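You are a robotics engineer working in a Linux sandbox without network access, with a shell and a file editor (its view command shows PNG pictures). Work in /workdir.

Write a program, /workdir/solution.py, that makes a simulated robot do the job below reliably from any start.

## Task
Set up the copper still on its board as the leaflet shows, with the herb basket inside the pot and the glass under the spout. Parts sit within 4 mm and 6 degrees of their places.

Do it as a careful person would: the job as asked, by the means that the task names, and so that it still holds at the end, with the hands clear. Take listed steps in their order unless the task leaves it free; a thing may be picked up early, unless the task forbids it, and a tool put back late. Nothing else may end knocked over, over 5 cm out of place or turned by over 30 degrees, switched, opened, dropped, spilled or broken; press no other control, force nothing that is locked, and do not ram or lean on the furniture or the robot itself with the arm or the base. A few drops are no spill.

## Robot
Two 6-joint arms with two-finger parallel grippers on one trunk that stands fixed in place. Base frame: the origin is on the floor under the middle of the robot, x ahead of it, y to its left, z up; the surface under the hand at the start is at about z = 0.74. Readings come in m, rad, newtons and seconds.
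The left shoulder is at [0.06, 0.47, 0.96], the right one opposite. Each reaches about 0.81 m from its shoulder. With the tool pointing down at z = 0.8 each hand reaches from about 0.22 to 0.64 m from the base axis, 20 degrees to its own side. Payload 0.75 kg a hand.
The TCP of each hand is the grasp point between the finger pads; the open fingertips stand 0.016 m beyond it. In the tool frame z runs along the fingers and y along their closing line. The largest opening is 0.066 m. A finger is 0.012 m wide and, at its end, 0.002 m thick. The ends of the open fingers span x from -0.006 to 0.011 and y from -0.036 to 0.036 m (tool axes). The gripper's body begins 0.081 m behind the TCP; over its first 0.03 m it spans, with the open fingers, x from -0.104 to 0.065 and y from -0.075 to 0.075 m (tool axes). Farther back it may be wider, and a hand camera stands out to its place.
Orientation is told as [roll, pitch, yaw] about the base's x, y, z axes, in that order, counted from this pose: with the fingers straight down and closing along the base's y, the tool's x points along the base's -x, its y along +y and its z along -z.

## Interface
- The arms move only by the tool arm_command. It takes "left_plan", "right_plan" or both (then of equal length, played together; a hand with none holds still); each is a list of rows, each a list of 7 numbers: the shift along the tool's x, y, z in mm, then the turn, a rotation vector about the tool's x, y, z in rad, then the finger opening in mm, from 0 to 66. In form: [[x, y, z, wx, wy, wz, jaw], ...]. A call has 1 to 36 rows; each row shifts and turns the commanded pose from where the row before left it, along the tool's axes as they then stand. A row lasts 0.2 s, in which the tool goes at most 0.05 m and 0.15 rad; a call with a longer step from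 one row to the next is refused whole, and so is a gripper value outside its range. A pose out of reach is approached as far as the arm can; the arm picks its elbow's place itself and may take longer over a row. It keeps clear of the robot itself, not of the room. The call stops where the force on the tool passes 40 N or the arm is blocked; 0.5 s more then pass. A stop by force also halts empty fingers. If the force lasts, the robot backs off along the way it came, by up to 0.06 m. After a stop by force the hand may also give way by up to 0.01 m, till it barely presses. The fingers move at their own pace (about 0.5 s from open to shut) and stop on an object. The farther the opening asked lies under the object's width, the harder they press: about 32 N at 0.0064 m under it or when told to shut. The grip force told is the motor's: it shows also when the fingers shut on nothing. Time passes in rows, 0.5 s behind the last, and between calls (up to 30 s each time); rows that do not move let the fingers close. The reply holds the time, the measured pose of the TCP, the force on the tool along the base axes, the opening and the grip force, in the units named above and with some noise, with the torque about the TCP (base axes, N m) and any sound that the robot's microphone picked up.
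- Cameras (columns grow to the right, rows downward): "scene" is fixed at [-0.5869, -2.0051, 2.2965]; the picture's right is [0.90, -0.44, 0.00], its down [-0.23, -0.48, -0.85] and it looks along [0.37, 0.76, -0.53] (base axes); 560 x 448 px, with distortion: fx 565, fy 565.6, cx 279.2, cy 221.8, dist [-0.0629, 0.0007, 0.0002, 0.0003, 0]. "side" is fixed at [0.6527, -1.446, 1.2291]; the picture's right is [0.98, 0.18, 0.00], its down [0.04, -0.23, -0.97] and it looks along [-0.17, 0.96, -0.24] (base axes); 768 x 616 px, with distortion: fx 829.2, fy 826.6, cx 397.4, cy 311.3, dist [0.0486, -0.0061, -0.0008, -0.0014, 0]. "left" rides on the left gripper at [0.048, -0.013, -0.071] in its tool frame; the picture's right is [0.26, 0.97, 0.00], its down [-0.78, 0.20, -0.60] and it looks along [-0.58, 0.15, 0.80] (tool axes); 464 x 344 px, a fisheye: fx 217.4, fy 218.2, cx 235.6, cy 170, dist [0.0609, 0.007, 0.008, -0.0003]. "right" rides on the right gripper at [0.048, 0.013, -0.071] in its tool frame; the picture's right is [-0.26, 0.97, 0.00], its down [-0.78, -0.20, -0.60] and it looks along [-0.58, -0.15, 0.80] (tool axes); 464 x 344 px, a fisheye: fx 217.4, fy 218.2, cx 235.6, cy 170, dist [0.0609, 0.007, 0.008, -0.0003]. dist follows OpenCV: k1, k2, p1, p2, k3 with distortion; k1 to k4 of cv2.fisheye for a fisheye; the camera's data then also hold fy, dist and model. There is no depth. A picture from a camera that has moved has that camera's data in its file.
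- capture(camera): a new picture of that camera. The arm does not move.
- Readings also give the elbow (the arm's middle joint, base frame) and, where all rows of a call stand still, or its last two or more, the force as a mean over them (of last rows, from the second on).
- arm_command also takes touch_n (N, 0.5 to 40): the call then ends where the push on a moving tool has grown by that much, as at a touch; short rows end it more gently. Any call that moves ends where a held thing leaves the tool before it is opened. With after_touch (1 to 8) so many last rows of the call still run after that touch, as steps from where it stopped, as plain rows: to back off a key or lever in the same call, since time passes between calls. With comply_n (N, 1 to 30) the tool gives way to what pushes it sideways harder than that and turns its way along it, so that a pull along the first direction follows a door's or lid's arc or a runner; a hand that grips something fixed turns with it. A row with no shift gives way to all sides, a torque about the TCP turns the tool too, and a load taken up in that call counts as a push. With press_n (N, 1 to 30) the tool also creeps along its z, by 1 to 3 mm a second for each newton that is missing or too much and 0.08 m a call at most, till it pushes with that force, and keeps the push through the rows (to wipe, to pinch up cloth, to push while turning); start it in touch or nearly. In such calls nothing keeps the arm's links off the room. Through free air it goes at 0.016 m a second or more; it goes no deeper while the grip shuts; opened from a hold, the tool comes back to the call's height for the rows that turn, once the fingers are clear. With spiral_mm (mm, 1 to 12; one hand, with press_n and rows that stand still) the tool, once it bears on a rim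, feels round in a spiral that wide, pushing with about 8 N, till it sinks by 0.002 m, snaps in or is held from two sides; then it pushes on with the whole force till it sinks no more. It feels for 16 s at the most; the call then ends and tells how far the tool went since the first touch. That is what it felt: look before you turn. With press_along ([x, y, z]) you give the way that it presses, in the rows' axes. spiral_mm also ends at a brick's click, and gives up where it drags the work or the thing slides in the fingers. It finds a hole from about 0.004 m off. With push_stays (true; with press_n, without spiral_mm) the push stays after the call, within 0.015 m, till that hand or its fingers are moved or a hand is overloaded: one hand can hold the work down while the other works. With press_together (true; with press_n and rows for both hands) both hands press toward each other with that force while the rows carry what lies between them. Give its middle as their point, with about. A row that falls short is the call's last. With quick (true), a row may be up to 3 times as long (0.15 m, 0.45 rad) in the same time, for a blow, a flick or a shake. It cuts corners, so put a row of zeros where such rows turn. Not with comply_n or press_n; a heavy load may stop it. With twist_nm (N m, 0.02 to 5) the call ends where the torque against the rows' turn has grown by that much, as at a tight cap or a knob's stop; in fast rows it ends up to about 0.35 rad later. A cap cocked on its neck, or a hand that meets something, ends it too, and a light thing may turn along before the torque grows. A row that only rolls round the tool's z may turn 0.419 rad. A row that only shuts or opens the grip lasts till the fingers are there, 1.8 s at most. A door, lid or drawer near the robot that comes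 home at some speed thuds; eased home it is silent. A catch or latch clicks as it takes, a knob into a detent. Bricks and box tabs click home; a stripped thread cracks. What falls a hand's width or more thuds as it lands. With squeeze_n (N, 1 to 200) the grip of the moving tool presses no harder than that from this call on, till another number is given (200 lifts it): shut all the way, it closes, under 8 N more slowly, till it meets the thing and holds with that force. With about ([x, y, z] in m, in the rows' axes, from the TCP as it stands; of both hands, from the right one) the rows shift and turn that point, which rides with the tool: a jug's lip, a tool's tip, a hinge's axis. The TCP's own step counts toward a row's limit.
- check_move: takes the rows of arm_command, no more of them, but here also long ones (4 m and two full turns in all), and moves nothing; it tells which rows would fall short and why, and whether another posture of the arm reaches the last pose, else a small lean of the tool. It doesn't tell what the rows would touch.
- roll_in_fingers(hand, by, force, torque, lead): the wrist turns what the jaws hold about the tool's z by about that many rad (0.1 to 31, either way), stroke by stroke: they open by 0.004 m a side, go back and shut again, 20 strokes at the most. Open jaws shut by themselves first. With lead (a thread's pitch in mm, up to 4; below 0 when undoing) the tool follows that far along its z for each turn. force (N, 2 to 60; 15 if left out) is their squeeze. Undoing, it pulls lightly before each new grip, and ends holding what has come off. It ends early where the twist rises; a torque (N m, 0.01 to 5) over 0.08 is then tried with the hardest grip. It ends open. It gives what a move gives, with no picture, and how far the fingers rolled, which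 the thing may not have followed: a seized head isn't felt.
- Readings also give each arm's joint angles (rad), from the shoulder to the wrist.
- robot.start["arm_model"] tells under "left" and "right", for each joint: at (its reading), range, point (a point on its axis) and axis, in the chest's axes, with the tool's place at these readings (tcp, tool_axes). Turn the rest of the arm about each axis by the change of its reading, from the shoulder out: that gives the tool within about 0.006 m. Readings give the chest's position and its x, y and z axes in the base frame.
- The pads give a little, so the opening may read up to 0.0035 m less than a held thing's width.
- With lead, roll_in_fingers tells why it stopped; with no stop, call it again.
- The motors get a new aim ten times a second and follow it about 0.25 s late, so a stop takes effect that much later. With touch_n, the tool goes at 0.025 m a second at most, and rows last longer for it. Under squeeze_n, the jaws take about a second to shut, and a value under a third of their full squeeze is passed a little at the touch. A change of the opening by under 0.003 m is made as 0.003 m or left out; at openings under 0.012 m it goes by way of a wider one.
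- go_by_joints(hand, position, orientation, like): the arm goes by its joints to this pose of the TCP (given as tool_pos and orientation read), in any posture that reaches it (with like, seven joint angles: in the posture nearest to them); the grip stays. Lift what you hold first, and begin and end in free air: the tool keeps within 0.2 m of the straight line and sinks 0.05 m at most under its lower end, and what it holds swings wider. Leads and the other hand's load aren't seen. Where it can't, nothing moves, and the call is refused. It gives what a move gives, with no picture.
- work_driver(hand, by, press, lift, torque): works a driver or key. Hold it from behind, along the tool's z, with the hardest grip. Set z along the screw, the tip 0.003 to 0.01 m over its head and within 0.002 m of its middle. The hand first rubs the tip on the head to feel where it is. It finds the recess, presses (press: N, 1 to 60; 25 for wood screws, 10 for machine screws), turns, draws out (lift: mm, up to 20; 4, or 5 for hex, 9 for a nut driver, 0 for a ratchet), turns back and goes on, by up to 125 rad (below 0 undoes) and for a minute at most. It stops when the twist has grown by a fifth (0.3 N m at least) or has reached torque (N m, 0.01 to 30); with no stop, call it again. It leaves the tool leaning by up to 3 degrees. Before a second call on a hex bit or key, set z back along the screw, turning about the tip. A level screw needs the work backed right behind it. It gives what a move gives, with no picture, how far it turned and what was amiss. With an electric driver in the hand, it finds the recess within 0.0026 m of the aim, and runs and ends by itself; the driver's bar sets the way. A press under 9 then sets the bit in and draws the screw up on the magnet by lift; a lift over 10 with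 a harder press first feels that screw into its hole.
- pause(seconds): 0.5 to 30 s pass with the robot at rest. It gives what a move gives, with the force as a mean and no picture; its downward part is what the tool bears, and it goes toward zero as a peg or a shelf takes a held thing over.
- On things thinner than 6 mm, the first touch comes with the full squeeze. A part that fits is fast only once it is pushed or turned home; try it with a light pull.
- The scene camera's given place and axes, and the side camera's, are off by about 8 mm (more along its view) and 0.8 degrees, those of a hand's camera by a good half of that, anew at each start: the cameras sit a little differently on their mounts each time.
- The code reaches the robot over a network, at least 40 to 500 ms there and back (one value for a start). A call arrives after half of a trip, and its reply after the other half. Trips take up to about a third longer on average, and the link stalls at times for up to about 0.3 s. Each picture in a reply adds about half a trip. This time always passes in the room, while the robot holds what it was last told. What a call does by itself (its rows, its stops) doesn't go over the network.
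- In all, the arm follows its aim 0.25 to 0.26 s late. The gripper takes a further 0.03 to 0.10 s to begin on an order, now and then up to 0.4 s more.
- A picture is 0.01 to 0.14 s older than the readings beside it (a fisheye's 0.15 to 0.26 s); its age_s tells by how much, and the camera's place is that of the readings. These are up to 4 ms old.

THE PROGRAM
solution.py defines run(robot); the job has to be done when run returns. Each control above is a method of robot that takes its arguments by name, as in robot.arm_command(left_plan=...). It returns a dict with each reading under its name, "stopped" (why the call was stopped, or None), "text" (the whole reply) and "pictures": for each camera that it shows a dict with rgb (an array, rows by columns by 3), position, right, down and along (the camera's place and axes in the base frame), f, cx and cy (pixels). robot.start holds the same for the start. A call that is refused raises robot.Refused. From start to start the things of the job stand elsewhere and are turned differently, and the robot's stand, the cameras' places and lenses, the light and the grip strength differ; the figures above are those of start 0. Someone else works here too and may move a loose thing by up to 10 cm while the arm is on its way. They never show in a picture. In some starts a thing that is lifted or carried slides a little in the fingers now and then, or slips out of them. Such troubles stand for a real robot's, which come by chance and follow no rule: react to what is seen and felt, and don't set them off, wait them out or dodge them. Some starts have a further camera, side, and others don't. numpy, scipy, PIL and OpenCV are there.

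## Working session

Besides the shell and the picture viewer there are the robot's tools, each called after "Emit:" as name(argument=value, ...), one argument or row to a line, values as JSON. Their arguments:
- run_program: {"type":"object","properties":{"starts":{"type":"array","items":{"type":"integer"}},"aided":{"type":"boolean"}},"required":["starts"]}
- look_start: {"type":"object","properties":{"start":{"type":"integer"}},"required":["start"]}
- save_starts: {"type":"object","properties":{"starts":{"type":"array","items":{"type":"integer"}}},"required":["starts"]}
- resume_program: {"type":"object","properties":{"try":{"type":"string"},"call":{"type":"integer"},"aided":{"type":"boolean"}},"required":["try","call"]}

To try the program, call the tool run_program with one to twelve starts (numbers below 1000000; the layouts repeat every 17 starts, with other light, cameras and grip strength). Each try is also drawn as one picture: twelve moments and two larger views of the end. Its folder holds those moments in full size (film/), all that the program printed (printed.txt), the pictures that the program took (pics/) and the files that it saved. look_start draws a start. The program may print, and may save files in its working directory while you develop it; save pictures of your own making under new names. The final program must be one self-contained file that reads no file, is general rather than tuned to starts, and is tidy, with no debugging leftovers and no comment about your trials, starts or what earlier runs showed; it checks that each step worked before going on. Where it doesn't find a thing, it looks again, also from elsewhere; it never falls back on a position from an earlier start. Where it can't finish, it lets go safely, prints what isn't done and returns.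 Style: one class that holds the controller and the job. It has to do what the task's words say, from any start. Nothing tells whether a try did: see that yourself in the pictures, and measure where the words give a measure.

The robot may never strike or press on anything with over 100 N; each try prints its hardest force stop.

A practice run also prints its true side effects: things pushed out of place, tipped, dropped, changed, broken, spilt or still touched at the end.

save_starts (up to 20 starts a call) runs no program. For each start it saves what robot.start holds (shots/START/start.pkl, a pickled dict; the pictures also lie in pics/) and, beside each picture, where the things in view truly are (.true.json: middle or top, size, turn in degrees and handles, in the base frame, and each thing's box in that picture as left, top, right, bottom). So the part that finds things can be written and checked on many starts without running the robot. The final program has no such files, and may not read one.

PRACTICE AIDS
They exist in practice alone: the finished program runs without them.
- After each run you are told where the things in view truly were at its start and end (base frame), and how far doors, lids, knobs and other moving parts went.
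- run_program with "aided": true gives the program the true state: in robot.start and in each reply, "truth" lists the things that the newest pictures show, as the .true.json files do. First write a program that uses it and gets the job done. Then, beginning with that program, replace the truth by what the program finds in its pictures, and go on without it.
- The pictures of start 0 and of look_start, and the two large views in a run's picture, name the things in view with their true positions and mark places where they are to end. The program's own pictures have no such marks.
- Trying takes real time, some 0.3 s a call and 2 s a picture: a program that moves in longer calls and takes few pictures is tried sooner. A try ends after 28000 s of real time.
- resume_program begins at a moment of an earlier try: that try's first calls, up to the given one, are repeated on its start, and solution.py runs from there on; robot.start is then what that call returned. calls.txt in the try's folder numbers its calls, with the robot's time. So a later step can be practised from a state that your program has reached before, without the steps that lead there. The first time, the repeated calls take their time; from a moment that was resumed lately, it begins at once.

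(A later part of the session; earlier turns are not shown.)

```bash
cd /workdir; wc -l src/*; cat src/6e_job.py
```

```text
   292 src/1_geometry.py
    88 src/2_parts.py
   159 src/3_arm.py
   278 src/4_vision.py
   196 src/5_grasps.py
   270 src/6a_belief.py
   224 src/6b_find.py
   200 src/6c_move.py
   215 src/6d_plan.py
   504 src/6e_job.py
  2426 total

    # ------------------------------------------------------------ looking for things

    def free_hands(self, point):
        """The empty hands, the nearest to a point first."""
        return sorted((hand for hand in HANDS if not self.load_of(hand)),
                      key=lambda hand: np.linalg.norm(SHOULDER[hand] - point))

    def tour(self, repeat=0):
        """Takes pictures all over the table with the empty hands; each repeat does so from other places."""
        views, hands = [], self.free_hands(SHOULDER["left"])
        self.jaw.update(dict.fromkeys(hands, OPEN))
        for hand in HANDS:
            self.park(hand)
        for hand in hands:
            for x, y, z, azimuth, tilt in SURVEY:
                place = (np.array([x, y, z]) + repeat * SURVEY_SHIFT) * [1, SIDE[hand], 1]
                tool = frame(place, aimed(azimuth * SIDE[hand] * DEG, tilt * DEG))
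                with suppress(Failure):
                    if room(hand, tool, OPEN, self.scene(hand)) > 0.025:
                        self.travel(hand, tool)
                        views.append(self.look(hand) if self.anchor else self.picture(hand))
            self.park(hand)
        return views

    def survey(self):
        for repeat in range(3):
            views = self.tour(repeat)
            middle = [view for hand in HANDS for view in [view for view in views if view.hand == hand][:3]]
            with suppress(Failure):
                return self.make_sense(views, middle)
        raise Impasse("the board is nowhere to be seen")

    def lose(self, name):
        """Drops a part from the known ones; its last pose tells where to look for it."""
        if name in self.anchor:
            if name in self.unproven:
                self.mirages[name].append(self.pose(name)[:3, 3])
            if name not in self.unproven or name not in self.last_seen:
                self.last_seen[name] = self.pose(name)
            del self.anchor[name]
            self.held_by.pop(name, None)
            self.done.discard(name)

    def look_round(self, name):
        """Looks for a part round its last place, from more and more sides, and stays above where it may be."""
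        model, views = SHAPES[name], []
        centre = np.r_[apply(self.last_seen[name], middle_of(name))[:2], TABLE]
        radius = np.linalg.norm((model.high - model.low)[:2]) / 2
        area = np.mgrid[-0.3:0.3:0.012, -0.3:0.3:0.012, 0:1].reshape(3, -1).T
        self.unsafe = centre + UP * model.high[2] + area[np.linalg.norm(area, axis=1) < 0.11 + radius]
        hands = self.free_hands(centre)
        for round_of_looks in ((hands[0],) * 3, (hands[0], hands[-1], hands[-1])):
            for hand in round_of_looks:
                with suppress(Failure):
                    self.park(OTHER[hand])
                    views.append(self.watch(hand, centre, [], [view.way for view in views], dip=0.9,
                                            distances=0.8 * radius + np.array([0.22, 0.27, 0.33, 0.39])))
            self.search([name], views, centre, fallen=True)
            if name in self.anchor:
                break
        self.unsafe = area[:0]
        return views

    def find_again(self, name):
        """Looks for a part round the spot where it was last seen, and then everywhere."""
        self.searches[name] += 1
        views = self.look_round(name) if name in self.last_seen else []
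        if name not in self.anchor or len(self.mirages[name]) % 3 == 2:
            self.anchor.pop(name, None)
            views += self.tour(self.searches[name] - 1)
            self.replay(views, list(self.anchor))
            self.search([name], views, fallen=True)
        if name in self.anchor:
            self.replay(views, [name])
            self.searches[name] = 0

    def take_stock(self):
        """Sees to it that all things on the table are where they are thought to be."""
        suspects = self.suspects()
        for hand in HANDS if suspects else ():
            with suppress(Failure):
                self.withdraw(hand)
        for name in suspects:
            self.suspicion[name] = 0
            if name in self.done and "board" not in suspects:
                self.inspect(name, self.free_hands(self.pose(name)[:3, 3])[:1])
            else:
                self.lose(name)
        for name in COLOUR_OF:
            while name not in self.anchor and self.searches[name] < (1 if name in ("holder", "rest") else 2):
                self.find_again(name)

    def check_scene(self):
        for name in self.suspects():
            raise Failure(f"the {name} seems to have moved")

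    def make_out_spout(self):
        """Looks at the cooler from all sides until it is clear where its spout points."""
        views = []
        while self.clarity["cooler"] < 15:
            supports = [view.fits["cooler"].support for view in views if "cooler" in view.fits]
            if len(views) == 6 or len(views) >= 2 and max(supports, default=0) < 0.4:
                raise Lost("cooler")
            middle = apply(self.pose("cooler"), UP * 0.03)
            ways = [view.way for view in views]
            views.append(self.watch(self.free_hands(middle)[0], middle, ["cooler"], ways, dip=0.7))
            pose, self.clarity["cooler"] = self.best_turn("cooler", self.pose("cooler"), views)
            self.believe("cooler", pose, self.resting_doubt("cooler", pose, 2, 4))

    def sees(self, hand, name):
        fit = self.look(hand).fits.get(name)
        return bool(fit and fit.good)

    def confirm(self, hand, name):
        """Makes sure that a part is where it is thought to be, or near it. One in the fingers is still there."""
        for shift, turn in [(0, 0), (4, 4)] + [(8, 15), (4, 25)] * (name in self.held_by):
            self.loosen(name, self.play_of(name, shift, turn) * (shift > 0))
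            if self.sees(hand, name):
                return
        if name not in self.held_by or self.is_empty(self.held_by[name], name):
            raise Lost(name)

    def inspect(self, name, hands):
        """Makes sure of a part's pose from where the hands are, or else from other places."""
        if any([self.sees(hand, name) for hand in hands]):
            return
        ways, top = [], apply(self.pose(name), UP * SHAPES[name].high[2] * 0.7)
        self.loosen(name, spread(3, 3))
        for hand in (*hands, *hands):
            with suppress(Failure):
                view = self.watch(hand, top, [name], ways)
                ways.append(view.way)
                if name in view.fits and view.fits[name].good:
                    return
        raise Lost(name)

    def play_of(self, name, shift, turn):
        """The covariance of a part that may have shifted and turned by so many mm and degrees."""
        if name not in self.held_by:
            return self.resting_doubt(name, self.pose(name), shift, turn)
        about_pads = carried(frame(-PAD) @ self.own_pose(name))
        return about_pads @ spread([shift, 0.3 * shift, shift], [0.4 * turn, turn, 0.4 * turn]) @ about_pads.T

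    # ------------------------------------------------------------ handling

    def approach(self, hand, name, grasp):
        """Brings the open fingers round a part, looking again at each step."""
        afar = raised(backed(self.pose(name) @ grasp, 0.09), 0.03)
        if np.isfinite(self.strains(hand, afar)) and room(hand, afar, self.jaw[hand], self.scene(hand)) > 0.02:
            self.travel(hand, afar)
            self.confirm(hand, name)
        self.travel(hand, backed(self.pose(name) @ grasp))
        self.confirm(hand, name)
        self.check_scene()
        outside = self.tool(hand)
        try:
            for back, tolerance in ((0.024, 2 * MM), (0, 1.2 * MM)):
                self.settle(hand, backed(self.pose(name) @ grasp, back), tolerance)
                self.confirm(hand, name)
            if np.linalg.norm(gap(self.tool(hand), self.pose(name) @ grasp)[:3]) > 1.5 * MM:
                self.settle(hand, self.pose(name) @ grasp, MM)
        except Failure:
            self.glide(hand, outside)
            raise

    def pick(self, hand, name, index):
        """Takes a part from the table, from its seat or from the other hand."""
        part, giver, lift = PARTS[name], self.held_by.get(name), self.lift_for(name)
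        if not giver:
            self.park(OTHER[hand])
        self.jaw[hand], self.attempt = part.opening[index], (hand, self.pose(name) @ part.frames[index])
        self.approach(hand, name, part.frames[index])
        in_hand = inverse(self.tool(hand)) @ self.pose(name)
        self.set_jaw(hand, 0)
        if not -7 * MM < self.width[hand] - part.width[index] < 3 * MM:
            self.set_jaw(hand, part.opening[index])
            self.glide(hand, backed(self.tool(hand)))
            raise Failure(f"the fingers did not close on the {name}")
        self.believe(name, in_hand, spread(0.5, 0.5), hand)
        if giver:
            self.set_jaw(giver, self.release_opening(giver))
            self.glide(giver, backed(self.tool(giver)))
        else:
            self.glide(hand, raised(self.tool(hand), lift), learn=False)
        self.loosen(name, self.play_of(name, 1.5, 5))
        self.confirm(hand, name)

    def is_empty(self, hand, name):
        return self.width[hand] < max(0.3 * PARTS[name].width.min(), 2 * MM)

    def check_hold(self, hand, name):
        """Finds out how a part sits in the fingers after a move."""
        if self.is_empty(hand, name):
            raise Lost(name)
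        self.loosen(name, self.play_of(name, 0.5, 1.5))
        self.confirm(hand, name)

    def lined_up(self, name, target):
        """The pose of a held part that has its leads where they are at the target; it may keep a small lean."""
        pose, leads = self.pose(name), PARTS[name].leads
        if name == "thermometer" or lean(inverse(target) @ pose) > 2 * DEG:
            return target
        now, wanted = apply(pose, leads), apply(target, leads)
        a, b = ((points - points.mean(0))[:, :2] @ [1, 1j] for points in (now, wanted))
        return frame(wanted.mean(0)) @ spin(np.angle((b * a.conj()).sum())) @ frame(-now.mean(0)) @ pose

    def offset(self, name, target):
        """How far a part's leads are beside their places at the target, and how far above them."""
        misses = apply(self.pose(name), PARTS[name].leads) - apply(target, PARTS[name].leads)
        return np.linalg.norm(misses[:, :2], axis=1).max(), misses[:, 2].max()

    def bring(self, hand, name, pose, tolerance):
        """Brings a held part to a pose; its height matters less than its place."""
        tool = pose @ inverse(self.own_pose(name))
        if not np.isfinite(self.strains(hand, tool, -0.03)):
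            raise Failure(f"the {hand} arm does not reach far enough with the {name}")
        for _ in range(4):
            self.glide(hand, tool)
            beside, over = self.offset(name, pose)
            if beside < tolerance and abs(over) < 2.5 * tolerance * self.unsteadiness(hand):
                break
        self.loosen(name, self.play_of(name, 0.1, 0.3))

    def insert(self, hand, name, turn):
        """Lowers a held part into its seat while the other hand's camera watches."""
        part = PARTS[name]
        subjects = [name, part.support] + ["cooler"] * (name == "pipe")
        distances = (0.13,) * (name in ("basket", "thermometer")) + (0.17, 0.21, 0.26, 0.32)

        def above(height):
            return raised(self.seat(name) @ turn, height)

        self.travel(hand, above(part.entry + HOVER) @ inverse(self.own_pose(name)))
        self.check_hold(hand, name)
        mouth = apply(above(part.entry + 0.004), part.leads).mean(0)
        last = above(0) @ inverse(self.own_pose(name))
        ways, drift = [], np.zeros(3)
        for attempt in range(4):
            self.check_scene()
            ways.append(self.watch(OTHER[hand], mouth, subjects, ways[-1:], [last, backed(last)], distances).way)
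            self.check_scene()
            if lean(inverse(above(0)) @ self.pose(name)) > 12 * DEG:
                raise Failure(f"the {name} has turned in the fingers")
            hover = 4 * MM * self.unsteadiness(hand) if attempt else 9 * MM
            self.bring(hand, name, above(part.entry + hover), MM)
            self.look(hand)
            if attempt and self.line_up(hand, name, subjects, above):
                if self.lower(hand, name, above, drift):
                    return self.let_go(hand, name, self.seat(name)[2, 3])
                miss = (apply(self.pose(name), part.leads) - apply(above(0), part.leads)).mean(0)
                drift[:2] += 0.5 * miss[:2] * min(1, 4 * MM / np.linalg.norm(miss[:2]))
                self.glide(hand, raised(self.tool(hand), 0.007 - self.offset(name, above(part.entry))[1]), 0.3, False)
                self.loosen(name, self.play_of(name, 1, 6))
                self.check_hold(hand, name)
        raise Failure(f"the {name} does not go into its seat")

    def line_up(self, hand, name, subjects, above):
        """Brings a part right over its seat; tells whether the watching camera bears that out."""
        entry, hover = PARTS[name].entry, 3 * MM * self.unsteadiness(hand)
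        for tolerance in np.array([0.8, 0.8, 0.9, 1.1, 1.3, 1.5]) * MM:
            fits = self.look(OTHER[hand]).fits
            unsure = [subject for subject in subjects if subject in fits and fits[subject].support < UNSURE]
            beside, over = self.offset(name, above(entry))
            for subject in unsure:
                self.loosen(subject, self.play_of(subject, 2, 5))
            if not unsure:
                if beside < tolerance and over < 1.8 * hover:
                    break
                self.bring(hand, name, self.lined_up(name, above(entry + hover)), tolerance - 0.1 * MM)
            self.look(hand)
        return not unsure

    def lower(self, hand, name, above, drift):
        """Lowers a part step by step, aiming off against the arm's drift; tells whether it went down to its seat."""
        part = PARTS[name]
        heights = part.entry - np.array([6, 12, 25]) * MM
        for height in [*heights[heights > 3 * MM], part.release]:
            goal = frame(-drift) @ self.lined_up(name, above(height))
            self.glide(hand, goal @ inverse(self.own_pose(name)), 0.2, learn=False)
            target = above(max(height, 0))
            held_up = self.offset(name, target)[1] > 2.5 * MM
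            self.loosen(name, self.play_of(name, 1, 5 if held_up else 1))
            looks = [self.look(camera).fits for camera in (hand, OTHER[hand])]
            pushed = max((fits[part.support].support for fits in looks if part.support in fits), default=1) < UNSURE
            beside, over = self.offset(name, target)
            askew = lean(inverse(target) @ self.pose(name))
            lag = 3.5 if height == part.release else 7.5 if height < 6 * MM else 4.5  # deep in its seat it may rub
            if pushed or beside > 2.8 * MM or over > lag * MM or askew > 5 * DEG:
                return False
        return True

    def let_go(self, hand, name, height):
        """Opens the fingers and backs off; a part that is about upright comes to stand at that height."""
        pose = self.pose(name)
        unrest = spread(1.5, 4 if name == "thermometer" or lean(pose) > 5 * DEG else [1, 1, 2])
        if lean(pose) < 0.3:
            pose = frame([*pose[:2, 3], height]) @ spin(heading(pose))
        self.set_jaw(hand, self.release_opening(hand))
        self.believe(name, pose, unrest)
        self.look(hand)
        self.glide(hand, backed(self.tool(hand)))
        self.loosen(name, unrest / 2)

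    def set_down(self, hand, name, pose):
        """Stands a held part on the table."""
        self.travel(hand, raised(pose, HOVER) @ inverse(self.own_pose(name)))
        self.check_hold(hand, name)
        self.bring(hand, name, raised(pose, 0.005), MM)
        self.look(hand)
        self.glide(hand, self.lined_up(name, pose) @ inverse(self.own_pose(name)), 0.2, learn=False)
        self.let_go(hand, name, pose[2, 3])
        self.inspect(name, [hand])

    def put_away(self, hand, name):
        """Puts a held part on a free spot of the table, lying if it cannot stand."""
        scene, grip = self.clouds(), inverse(self.own_pose(name))
        lying = {"pipe": [[np.pi / 2, 0, 0], [-np.pi / 2, 0, 0]], "thermometer": [[63 * DEG, 0, 0]]}
        rests = [laid(name, turn) @ same for turn in lying.get(name, [np.zeros(3)]) for same in same_turns(name)[::8]]
        poses = np.array([frame([*spot[:2], 0]) @ spin(angle) @ rest for spot in free_spots(name, scene)[::3]
                          for angle in np.arange(0, 6.28, 0.5) for rest in rests]).reshape(-1, 4, 4)
        costs = self.reach_costs(hand, name, poses @ grip, HOVER)
        for i in np.argsort(costs)[:min(np.isfinite(costs).sum(), 3000):10]:
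            if room(hand, poses[i] @ grip, self.release_opening(hand), scene) > 2 * MM:
                return self.set_down(hand, name, poses[i])
        raise Failure(f"there is no room for the {name}")

    def lay_off(self, hand, name):
        """Lowers a held part straight onto whatever is under it, and lets go."""
        tool, scene, load = self.tool(hand), self.scene(hand), (SHAPES[name], self.own_pose(name))
        while room(hand, tool, self.width[hand], scene, load) > MM:
            tool = raised(tool, -MM)
        with suppress(Failure):
            self.glide(hand, tool, 0.3, learn=False)
        self.let_go(hand, name, (tool @ load[1])[2, 3])

    def give_way(self, hand, name):
        """After a stop under a heavy load: asks less of the shoulder from now on, and stands a low part down."""
        torque = shoulder_torques(hand, self.tool(hand), PARTS[name].mass)
        if torque > EASY_TORQUE:
            self.easy_torque[hand] = min(self.easy_torque[hand], torque - 1)
            if self.pose(name)[2, 3] < TABLE + 0.016:
                self.lay_off(hand, name)

    def withdraw(self, hand):
        """Takes a hand up and out of the way; an empty one opens first."""
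        if not self.load_of(hand):
            self.set_jaw(hand, max(self.jaw[hand], self.release_opening(hand)))
        above = [tool for tool in self.escapes(hand, self.tool(hand)) if tool[2, 3] < 1.05]
        if above and self.tool(hand)[2, 3] < 0.92:
            with suppress(Failure):
                self.travel(hand, max(above, key=lambda tool: tool[2, 3]))
        self.park(hand)

    def deliver(self, name):
        """Takes a held part to its seat, or as far as a stopover."""
        hand = self.held_by[name]
        self.park(OTHER[hand])
        holds = self.present_holds(name)
        way = self.best_way(name, {hand: holds})
        turn = way.tip @ same_turns(name)[way.hold]
        self.attempt = hand, (self.seat(name) if way.stopover is None else way.stopover) @ way.tip @ holds[0][way.hold]
        if way.stopover is None:
            self.insert(hand, name, turn)
            self.inspect(name, [hand, OTHER[hand]])
        elif way.stopover[2, 3] < TABLE + 0.02:
            self.set_down(hand, name, way.stopover @ turn)
        else:
            self.travel(hand, way.stopover @ holds[0][way.hold])
            self.check_hold(hand, name)
            self.pick(*self.best_grasp(name))

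    def is_home(self, name):
        """Whether a part sits in its seat; one that did so is allowed for the unrest of its estimate."""
        if name in self.held_by or name not in self.anchor or not self.has_seat(name):
            return False
        seat, pose = self.seat(name), self.pose(name)
        turn = wrapped(heading(pose) - heading(seat), PERIOD[name]) if name in PERIOD else 0
        shift, angle = (5.5 * MM, 6 * DEG) if name in self.done else (3.5 * MM, 3.5 * DEG)
        return np.linalg.norm(pose[:3, 3] - seat[:3, 3]) < shift and max(abs(turn), lean(pose)) < angle

    def next_part(self):
        """The first part of the leaflet that is not in its place; one in the fingers goes first."""
        self.done = {name for name in PARTS if self.is_home(name)}
        return next((name for name in [*self.held_by, *PARTS] if name not in self.done), None)

    def topmost(self, name):
        """The part that has to come off first if this one is to be moved."""
        for cover in COVERS.get(name, ()):
            height = self.pose(cover)[2, 3] - TABLE if cover in self.anchor else 0
            if height > 0.12 or height > 0.015 and self.is_near_seat(cover):
                return self.topmost(cover)
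        return name

    def measure(self, name):
        """Takes a part's pose anew, from two sides."""
        middle, ways = apply(self.pose(name), middle_of(name)), []
        self.loosen(name, spread(2, 2))
        for hand in self.free_hands(middle):
            with suppress(Failure):
                ways.append(self.watch(hand, middle, [name], ways).way)

    def find_grasp(self, name):
        """Plans how to take a part; if there is no way, looks closer, and then searches for the part anew."""
        with suppress(Failure):
            return self.best_grasp(name)
        self.measure(name)
        try:
            return self.best_grasp(name)
        except Failure:
            self.unproven.add(name)
            self.lose(name)
            raise

    def advance(self, name):
        """Does the next thing that brings a part nearer to its seat."""
        self.take_stock()
        if name not in self.anchor or not self.has_seat(name):
            raise Impasse(f"the {name} or its seat is not to be seen within reach")
        if name not in self.held_by and self.topmost(name) != name:
            self.measure(name)
        if name != self.next_part():
            return
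        if name in self.held_by:
            in_turn = self.done >= set(list(PARTS)[:list(PARTS).index(name)])
            return self.deliver(name) if in_turn else self.put_away(self.held_by[name], name)
        name = self.topmost(name)
        if name == "cooler":
            self.make_out_spout()
        self.pick(*self.find_grasp(name))

    def review(self):
        """Looks at the finished still from both sides."""
        for name in PARTS:
            self.loosen(name, spread(0.7, 0.7))
        for hand in HANDS:
            self.park(OTHER[hand])
            middle = apply(self.pose("board"), UP * 0.15)
            ways = []
            for _ in range(2):
                ways.append(self.watch(hand, middle, ["pipe", "glass"], ways, distances=(0.28, 0.34, 0.4), dip=0.4).way)
        self.take_stock()

    def recover(self, failure):
        """After a failed step: draws empty hands back, and notes what has gone missing."""
        if self.attempt:
            self.shunned[self.attempt[0]].append(self.attempt[1])
        lost = [failure.name] if isinstance(failure, Lost) and failure.name not in self.held_by else []
        for name, hand in list(self.held_by.items()):
            self.set_jaw(hand, 0)
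            if self.is_empty(hand, name):
                self.lose(name)
            elif isinstance(failure, Stopped) and failure.hand == hand:
                with suppress(Failure):
                    self.give_way(hand, name)
        for hand in HANDS:
            if not self.load_of(hand):
                with suppress(Failure):
                    self.withdraw(hand)
        for name in lost:
            self.lose(name)

    def assemble(self):
        """Works through the leaflet until a last look finds all parts in their places."""
        steps, reviewed = Counter(), False
        while True:
            name, self.attempt = self.next_part(), None
            steps[name] += 1
            if name is None and (reviewed or steps[name] > 4):
                return
            if steps[name] > MOST_STEPS + 3 * (name in self.held_by):
                raise Impasse(f"the {name} cannot be brought to its place")
            try:
                self.advance(name) if name else self.review()
                reviewed = name is None
            except Failure as failure:
                print(f"Trouble with the {name or 'last look'}: {failure}")
                self.recover(failure)

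    def finish(self):
        """Puts down what is still held, takes the hands away and tells what is not done."""
        for name, hand in list(self.held_by.items()):
            for way in (self.put_away, self.put_away, self.lay_off):
                with suppress(Failure, self.robot.Refused):
                    if name in self.held_by:
                        way(hand, name)
        for hand in HANDS:
            with suppress(Failure, self.robot.Refused):
                self.withdraw(hand)
        undone = [name for name in PARTS if not self.is_home(name)]
        print("Not in place: " + ", ".join(undone) if undone else "The still is set up.")

    def build(self):
        try:
            self.take_control()
            self.survey()
            self.assemble()
        except (Impasse, Failure, self.robot.Refused) as reason:
            print(f"Giving up: {reason}")
        self.finish()


def run(robot):
    StillBuilder(robot).build()
```

```bash
cd /workdir; cat src/6a_belief.py; grep -n "dial_error\|DIAL" src/*.py
```

```text
# ---------------------------------------------------------------- the job

# Expected errors of an arm: its base, joint zeros, joint sag per N m, joint play, flange,
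# a wander that changes with the posture, and the camera's mount.
ARM_ERRORS = block_diag(spread(12, 0.5), np.diag((np.array([1.5, 2.5, 2, 2.5, 3.5, 2.5]) * DEG) ** 2),
                        np.diag((np.array([0.01, 0.4, 0.4, 1.5, 2, 1]) * DEG) ** 2),
                        np.diag((np.array([0.01, 0.01, 0.01, 0.3, 0.3, 0.3]) * DEG) ** 2),
                        spread(1.5, 0.3), spread(0.7, 0.2), spread(5, 0.5))
PICTURE_ERROR = spread(0.15, 0.1)
SEEN = 0.55  # the share of a part's outline that a picture has to bear out
SEEN_BY = {"basket": 0.5}
UNSURE = 0.42  # under this share, a part is not where it is thought to be
SUSPECT = 0.5
FRICTION = 22  # newtons that the force reading may show with nothing touched
MOST_LAG = 0.05  # radians by which a joint's aim may be learnt to lead it
EASY_TORQUE = 9.1  # N m that a shoulder lifts without trouble
# How far a part may be tipped on its way: some would spill, and the heavy ones would swing in the fingers.
MOST_TIPPING = {"burner": 0, "basket": 0, "pot": 25 * DEG, "cooler": 25 * DEG}
PARK = {hand: frame([0.3, 0.44 * SIDE[hand], 1.1], aimed(-0.15 * SIDE[hand], 0.3)) for hand in HANDS}
# The left hand's places for a first look round: x, y, z, azimuth and tilt. The first ones face the table's middle.
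SURVEY = [(0.47, 0.17, 0.99, -85, 25), (0.39, 0.1, 0.99, -45, 22), (0.36, 0.02, 0.99, -10, 28),
          (0.37, 0.2, 0.97, -15, 3), (0.42, 0.27, 0.97, 55, 15), (0.39, 0.42, 0.97, 10, 5), (0.54, 0.2, 0.97, -5, 25),
          (0.57, 0.43, 0.97, 0, 18), (0.56, 0.38, 0.97, -115, 12), (0.38, 0.4, 0.97, -90, 15)]
SURVEY_SHIFT = np.array([-0.015, 0.035, 0.015])
REACH = 0.75  # how far along the table the fingertips get from their shoulder
NEARBY = list(product((-0.075, 0, 0.075), (-0.075, 0, 0.075), [0]))
EVERYWHERE = list(product(np.arange(0.26, 0.8, 0.075), np.arange(-0.675, 0.7, 0.075), [0]))
MOST_STEPS = 24  # for one part


class Failure(Exception):
    """A step cannot go on as planned."""


class Impasse(Exception):
    """The job cannot be finished."""


class Lost(Failure):
    """A part is not where it was thought to be."""

    def __init__(self, name):
        super().__init__(f"the {name} is not where it was")
        self.name = name


class Stopped(Failure):
    """An arm did not go all the way."""

    def __init__(self, hand, why):
        super().__init__(f"the {hand} arm was stopped: {why}")
        self.hand = hand


class StillBuilder:
    """Controls both arms and builds the still."""

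    def __init__(self, robot):
        self.robot = robot
        self.reading = robot.start
        self.slot = {hand: 42 * i + np.arange(42) for i, hand in enumerate(HANDS)}
        self.slot.update({name: 84 + 6 * i + np.arange(6) for i, name in enumerate(SHAPES)})
        self.anchor = {}  # poses of the known parts: in the room, or in the tool frame while held
        self.held_by = {}
        self.clarity = {}
        self.last_seen = {}
        self.unproven = set()  # found by a search, and not borne out by a new picture yet
        self.mirages = {name: [] for name in SHAPES}
        self.suspicion = dict.fromkeys(SHAPES, 0.0)  # grows while pictures do not bear a part out
        self.searches = dict.fromkeys(SHAPES, 0)
        self.unsafe = np.zeros((0, 3))
        self.done = set()
        self.attempt = None  # the hand and the tool frame that the present step is after
        self.shunned = {hand: [] for hand in HANDS}
        self.dead_ends = Counter()  # how often no way was found with a part in the fingers
        self.easy_torque = dict.fromkeys(HANDS, EASY_TORQUE)
        self.joints = {hand: self.read_joints(hand) for hand in HANDS}
        self.width = {hand: self.reading[hand + "_grip_width"] for hand in HANDS}
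        self.jaw = dict.fromkeys(HANDS, OPEN)
        self.command = {hand: self.read_pose(hand) for hand in HANDS}
        self.lag = {hand: np.zeros((2, 6)) for hand in HANDS}
        self.rated_mount = {hand: inverse(self.read_pose(hand)) @ camera_frame(self.reading["pictures"][hand])
                            for hand in HANDS}
        self.gain = {hand: max(1.0, 150 / np.percentile(self.reading["pictures"][hand]["rgb"], 70))
                     for hand in HANDS}  # brightens a dark camera's pictures
        self.forget()

    # ------------------------------------------------------------ what is known

    def forget(self):
        self.state = np.zeros(84 + 6 * len(SHAPES))
        self.doubt = block_diag(ARM_ERRORS, ARM_ERRORS, np.zeros((6 * len(SHAPES),) * 2))

    def read_pose(self, hand):
        axes = Rotation.from_euler("xyz", self.reading[hand + "_orientation"]).as_matrix() @ FINGERS_DOWN
        return frame(self.reading[hand + "_tool_pos"], axes)

    def read_joints(self, hand):
        return joints_for(hand, self.read_pose(hand))

    def arm_errors(self, hand):
        return self.state[self.slot[hand]].reshape(7, 6)

    def load_of(self, hand):
        return next((name for name, holder in self.held_by.items() if holder == hand), None)

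    def load_torques(self, hand, chain):
        name = self.load_of(hand)
        if name is None:
            return np.zeros(6)
        return torques_of(chain, apply(chain.tool @ self.anchor[name], PARTS[name].centre), PARTS[name].mass)

    def joint_slack(self, hand, joints):
        """What the arm's weight adds to its joints, and the two terms that it is made of."""
        _, _, sag, play, *_ = self.arm_errors(hand)
        chain = linkage(hand, joints)
        torque = weight_torques(hand, chain) + self.load_torques(hand, chain)
        side = np.tanh(torque / 0.04)
        return sag * torque + play * side, torque, side

    def arm_base(self, hand):
        return frame(SHOULDER[hand]) @ nudge(self.arm_errors(hand)[0]) @ frame(-SHOULDER[hand])

    def tool_slopes(self, hand, joints=None):
        """The true tool frame, and its twist for a change of the state."""
        joints = self.joints[hand] if joints is None else joints
        _, zero, _, _, flange, wander, _ = self.arm_errors(hand)
        slack, torque, side = self.joint_slack(hand, joints + zero)
        chain = linkage(hand, joints + zero + slack)
        axes = chain.tool[:3, :3]
        by_joint = np.c_[np.cross(chain.axes, chain.tool[:3, 3] - chain.points) @ axes, chain.axes @ axes].T
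        slopes = np.zeros((6, len(self.state)))
        slopes[:, self.slot[hand][:36]] = np.c_[carried(frame(-SHOULDER[hand]) @ chain.tool), by_joint,
                                                by_joint * torque, by_joint * side, np.eye(6), np.eye(6)]
        return self.arm_base(hand) @ chain.tool @ nudge(flange + wander), slopes

    def tool(self, hand, joints=None):
        return self.tool_slopes(hand, joints)[0]

    def mount(self, hand):
        return self.rated_mount[hand] @ nudge(self.arm_errors(hand)[6])

    def camera_slopes(self, hand):
        tool, slopes = self.tool_slopes(hand)
        slopes = carried(self.mount(hand)) @ slopes
        slopes[:, self.slot[hand][36:]] = np.eye(6)
        return tool @ self.mount(hand), slopes

    def own_pose(self, name):
        return self.anchor[name] @ nudge(self.state[self.slot[name]])

    def part_slopes(self, name):
        pose, slopes = self.own_pose(name), np.zeros((6, len(self.state)))
        if name in self.held_by:
            tool, slopes = self.tool_slopes(self.held_by[name])
            pose, slopes = tool @ pose, carried(pose) @ slopes
        slopes[:, self.slot[name]] = np.eye(6)
        return pose, slopes

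    def pose(self, name):
        return self.part_slopes(name)[0]

    def seen_from(self, hand, name):
        """A part's pose in a camera's frame, and its twist for a change of the state."""
        camera, camera_slopes = self.camera_slopes(hand)
        pose, slopes = self.part_slopes(name)
        pose = inverse(camera) @ pose
        return pose, slopes - carried(pose) @ camera_slopes

    def fingers_from(self, hand):
        pose, slopes = inverse(self.mount(hand)), np.zeros((6, len(self.state)))
        slopes[:, self.slot[hand][36:]] = -carried(pose)
        return pose, slopes

    def believe(self, name, pose, covariance, hand=None):
        """Starts a part's estimate anew, in the room or in a hand."""
        slot = self.slot[name]
        self.anchor[name], self.state[slot], self.suspicion[name] = pose, 0, 0.0
        self.doubt[slot], self.doubt[:, slot] = 0, 0
        self.doubt[np.ix_(slot, slot)] = covariance
        self.held_by.pop(name, None)
        if hand:
            self.held_by[name] = hand

    def loosen(self, name, covariance):
        self.doubt[np.ix_(self.slot[name], self.slot[name])] += covariance

    def moved_to(self, hand, joints):
        """Notes new joint readings; the arm's wander renews with the way it has gone."""
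        kept = np.exp(-np.linalg.norm(joints - self.joints[hand]) / 0.6)
        slot = self.slot[hand][30:36]
        self.state[slot] *= kept
        self.doubt[slot] *= kept
        self.doubt[:, slot] *= kept
        self.doubt[np.ix_(slot, slot)] += (1 - kept ** 2) * ARM_ERRORS[30:36, 30:36]
        self.joints[hand] = joints

    def absorb(self, fit, predict, error=PICTURE_ERROR):
        """Iterated Kalman update with a fit; `predict` gives the fitted pose and its slopes from the state."""
        before = self.state.copy()
        for _ in range(3 if fit.doubt > 5 else 1):
            pose, slopes = predict()
            shared = self.doubt @ slopes.T
            gain = shared @ np.linalg.inv(np.eye(6) + fit.information @ (slopes @ shared + error))
            miss = gap(pose, fit.pose) + slopes @ (self.state - before)
            self.state = before + gain @ (fit.information @ miss + fit.pull)
        self.doubt = self.doubt - gain @ fit.information @ shared.T
        self.doubt = (self.doubt + self.doubt.T) / 2

    def screens(self, hand, without=()):
        """Everything that may hide a part from a hand's camera, in that camera's frame."""
        back = inverse(self.camera_slopes(hand)[0])
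        other = OTHER[hand]
        return ([(SHAPES[name], back @ self.pose(name), 0.3 * MM) for name in self.anchor if name not in without]
                + [(model, back @ pose, 2 * MM) for model, pose in hand_pieces(self.tool(other), self.width[other])])

    def study_fingers(self, hand, view):
        pose, slopes = self.fingers_from(hand)
        fit = fit_shape(view, finger_edges(self.width[hand]), pose, slopes @ self.doubt @ slopes.T + PICTURE_ERROR)
        if fit and fit.support > SEEN:
            self.absorb(fit, lambda: self.fingers_from(hand))

    def study(self, hand, view, names=None):
        """Fits the known parts to a picture, the largest first, and tells for each that is in view how it went."""
        def apparent_size(name):
            middle = apply(self.seen_from(hand, name)[0], middle_of(name))
            return np.linalg.norm(SHAPES[name].high - SHAPES[name].low) / np.linalg.norm(middle)

        sizes = {name: apparent_size(name) for name in self.anchor if names is None or name in names}
        fits = {}
        for name in sorted((name for name in sizes if sizes[name] > 0.16), key=lambda name: -sizes[name]):
            pose, slopes = self.seen_from(hand, name)
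            if in_view(view, apply(pose, SHAPES[name].cloud)).mean() < 0.08:
                continue
            error = PICTURE_ERROR + (dial_error(pose) if name == "thermometer" else 0)
            fit = fit_shape(view, SHAPES[name], pose, slopes @ self.doubt @ slopes.T + error,
                            self.screens(hand, [name]))
            if fit and fit.count >= 20:
                fit.good = fit.support > SEEN_BY.get(name, SEEN) - 0.05 * (fit.doubt < 3) and fit.surprise < 9
                if fit.good:
                    self.absorb(fit, lambda: self.seen_from(hand, name), error)
                fits[name] = fit
        return fits

    def picture(self, hand):
        """Takes a picture; the view keeps the posture in which it was taken."""
        picture = self.robot.capture(camera=hand)["pictures"][hand]
        self.moved_to(hand, joints_for(hand, camera_frame(picture) @ inverse(self.rated_mount[hand])))
        view = make_view(picture, self.gain[hand])
        view.hand, view.joints = hand, dict(self.joints)
        return view

    def look(self, hand, names=None):
        view = self.picture(hand)
        mask_fingers(view, self.mount(hand), self.width[hand])
        view.fits = self.study(hand, view, names)
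        view.camera = self.camera_slopes(hand)[0]
        self.unproven -= {name for name, fit in view.fits.items() if fit.good}
        if any(fit.support > 0.7 for fit in view.fits.values()):
            for name, fit in view.fits.items():
                weight = 2 if name == "board" and fit.count > 100 else min(fit.count / 50, 1)
                self.suspicion[name] = max(self.suspicion[name] + weight * (0.45 - fit.support), 0)
        if "cooler" in self.held_by and "cooler" in view.fits:
            self.follow_spout(view)
        return view

    def suspects(self):
        return [name for name in self.anchor if self.suspicion[name] > SUSPECT and name not in self.held_by]
src/4_vision.py:195:def dial_error(pose):
src/4_vision.py:198:    twist = np.r_[np.cross(DIAL, axis), axis] * DIAL_ERROR
src/4_vision.py:202:DIAL, DIAL_ERROR = UP * 36 * MM, 3 * DEG
src/6a_belief.py:237:            error = PICTURE_ERROR + (dial_error(pose) if name == "thermometer" else 0)
```

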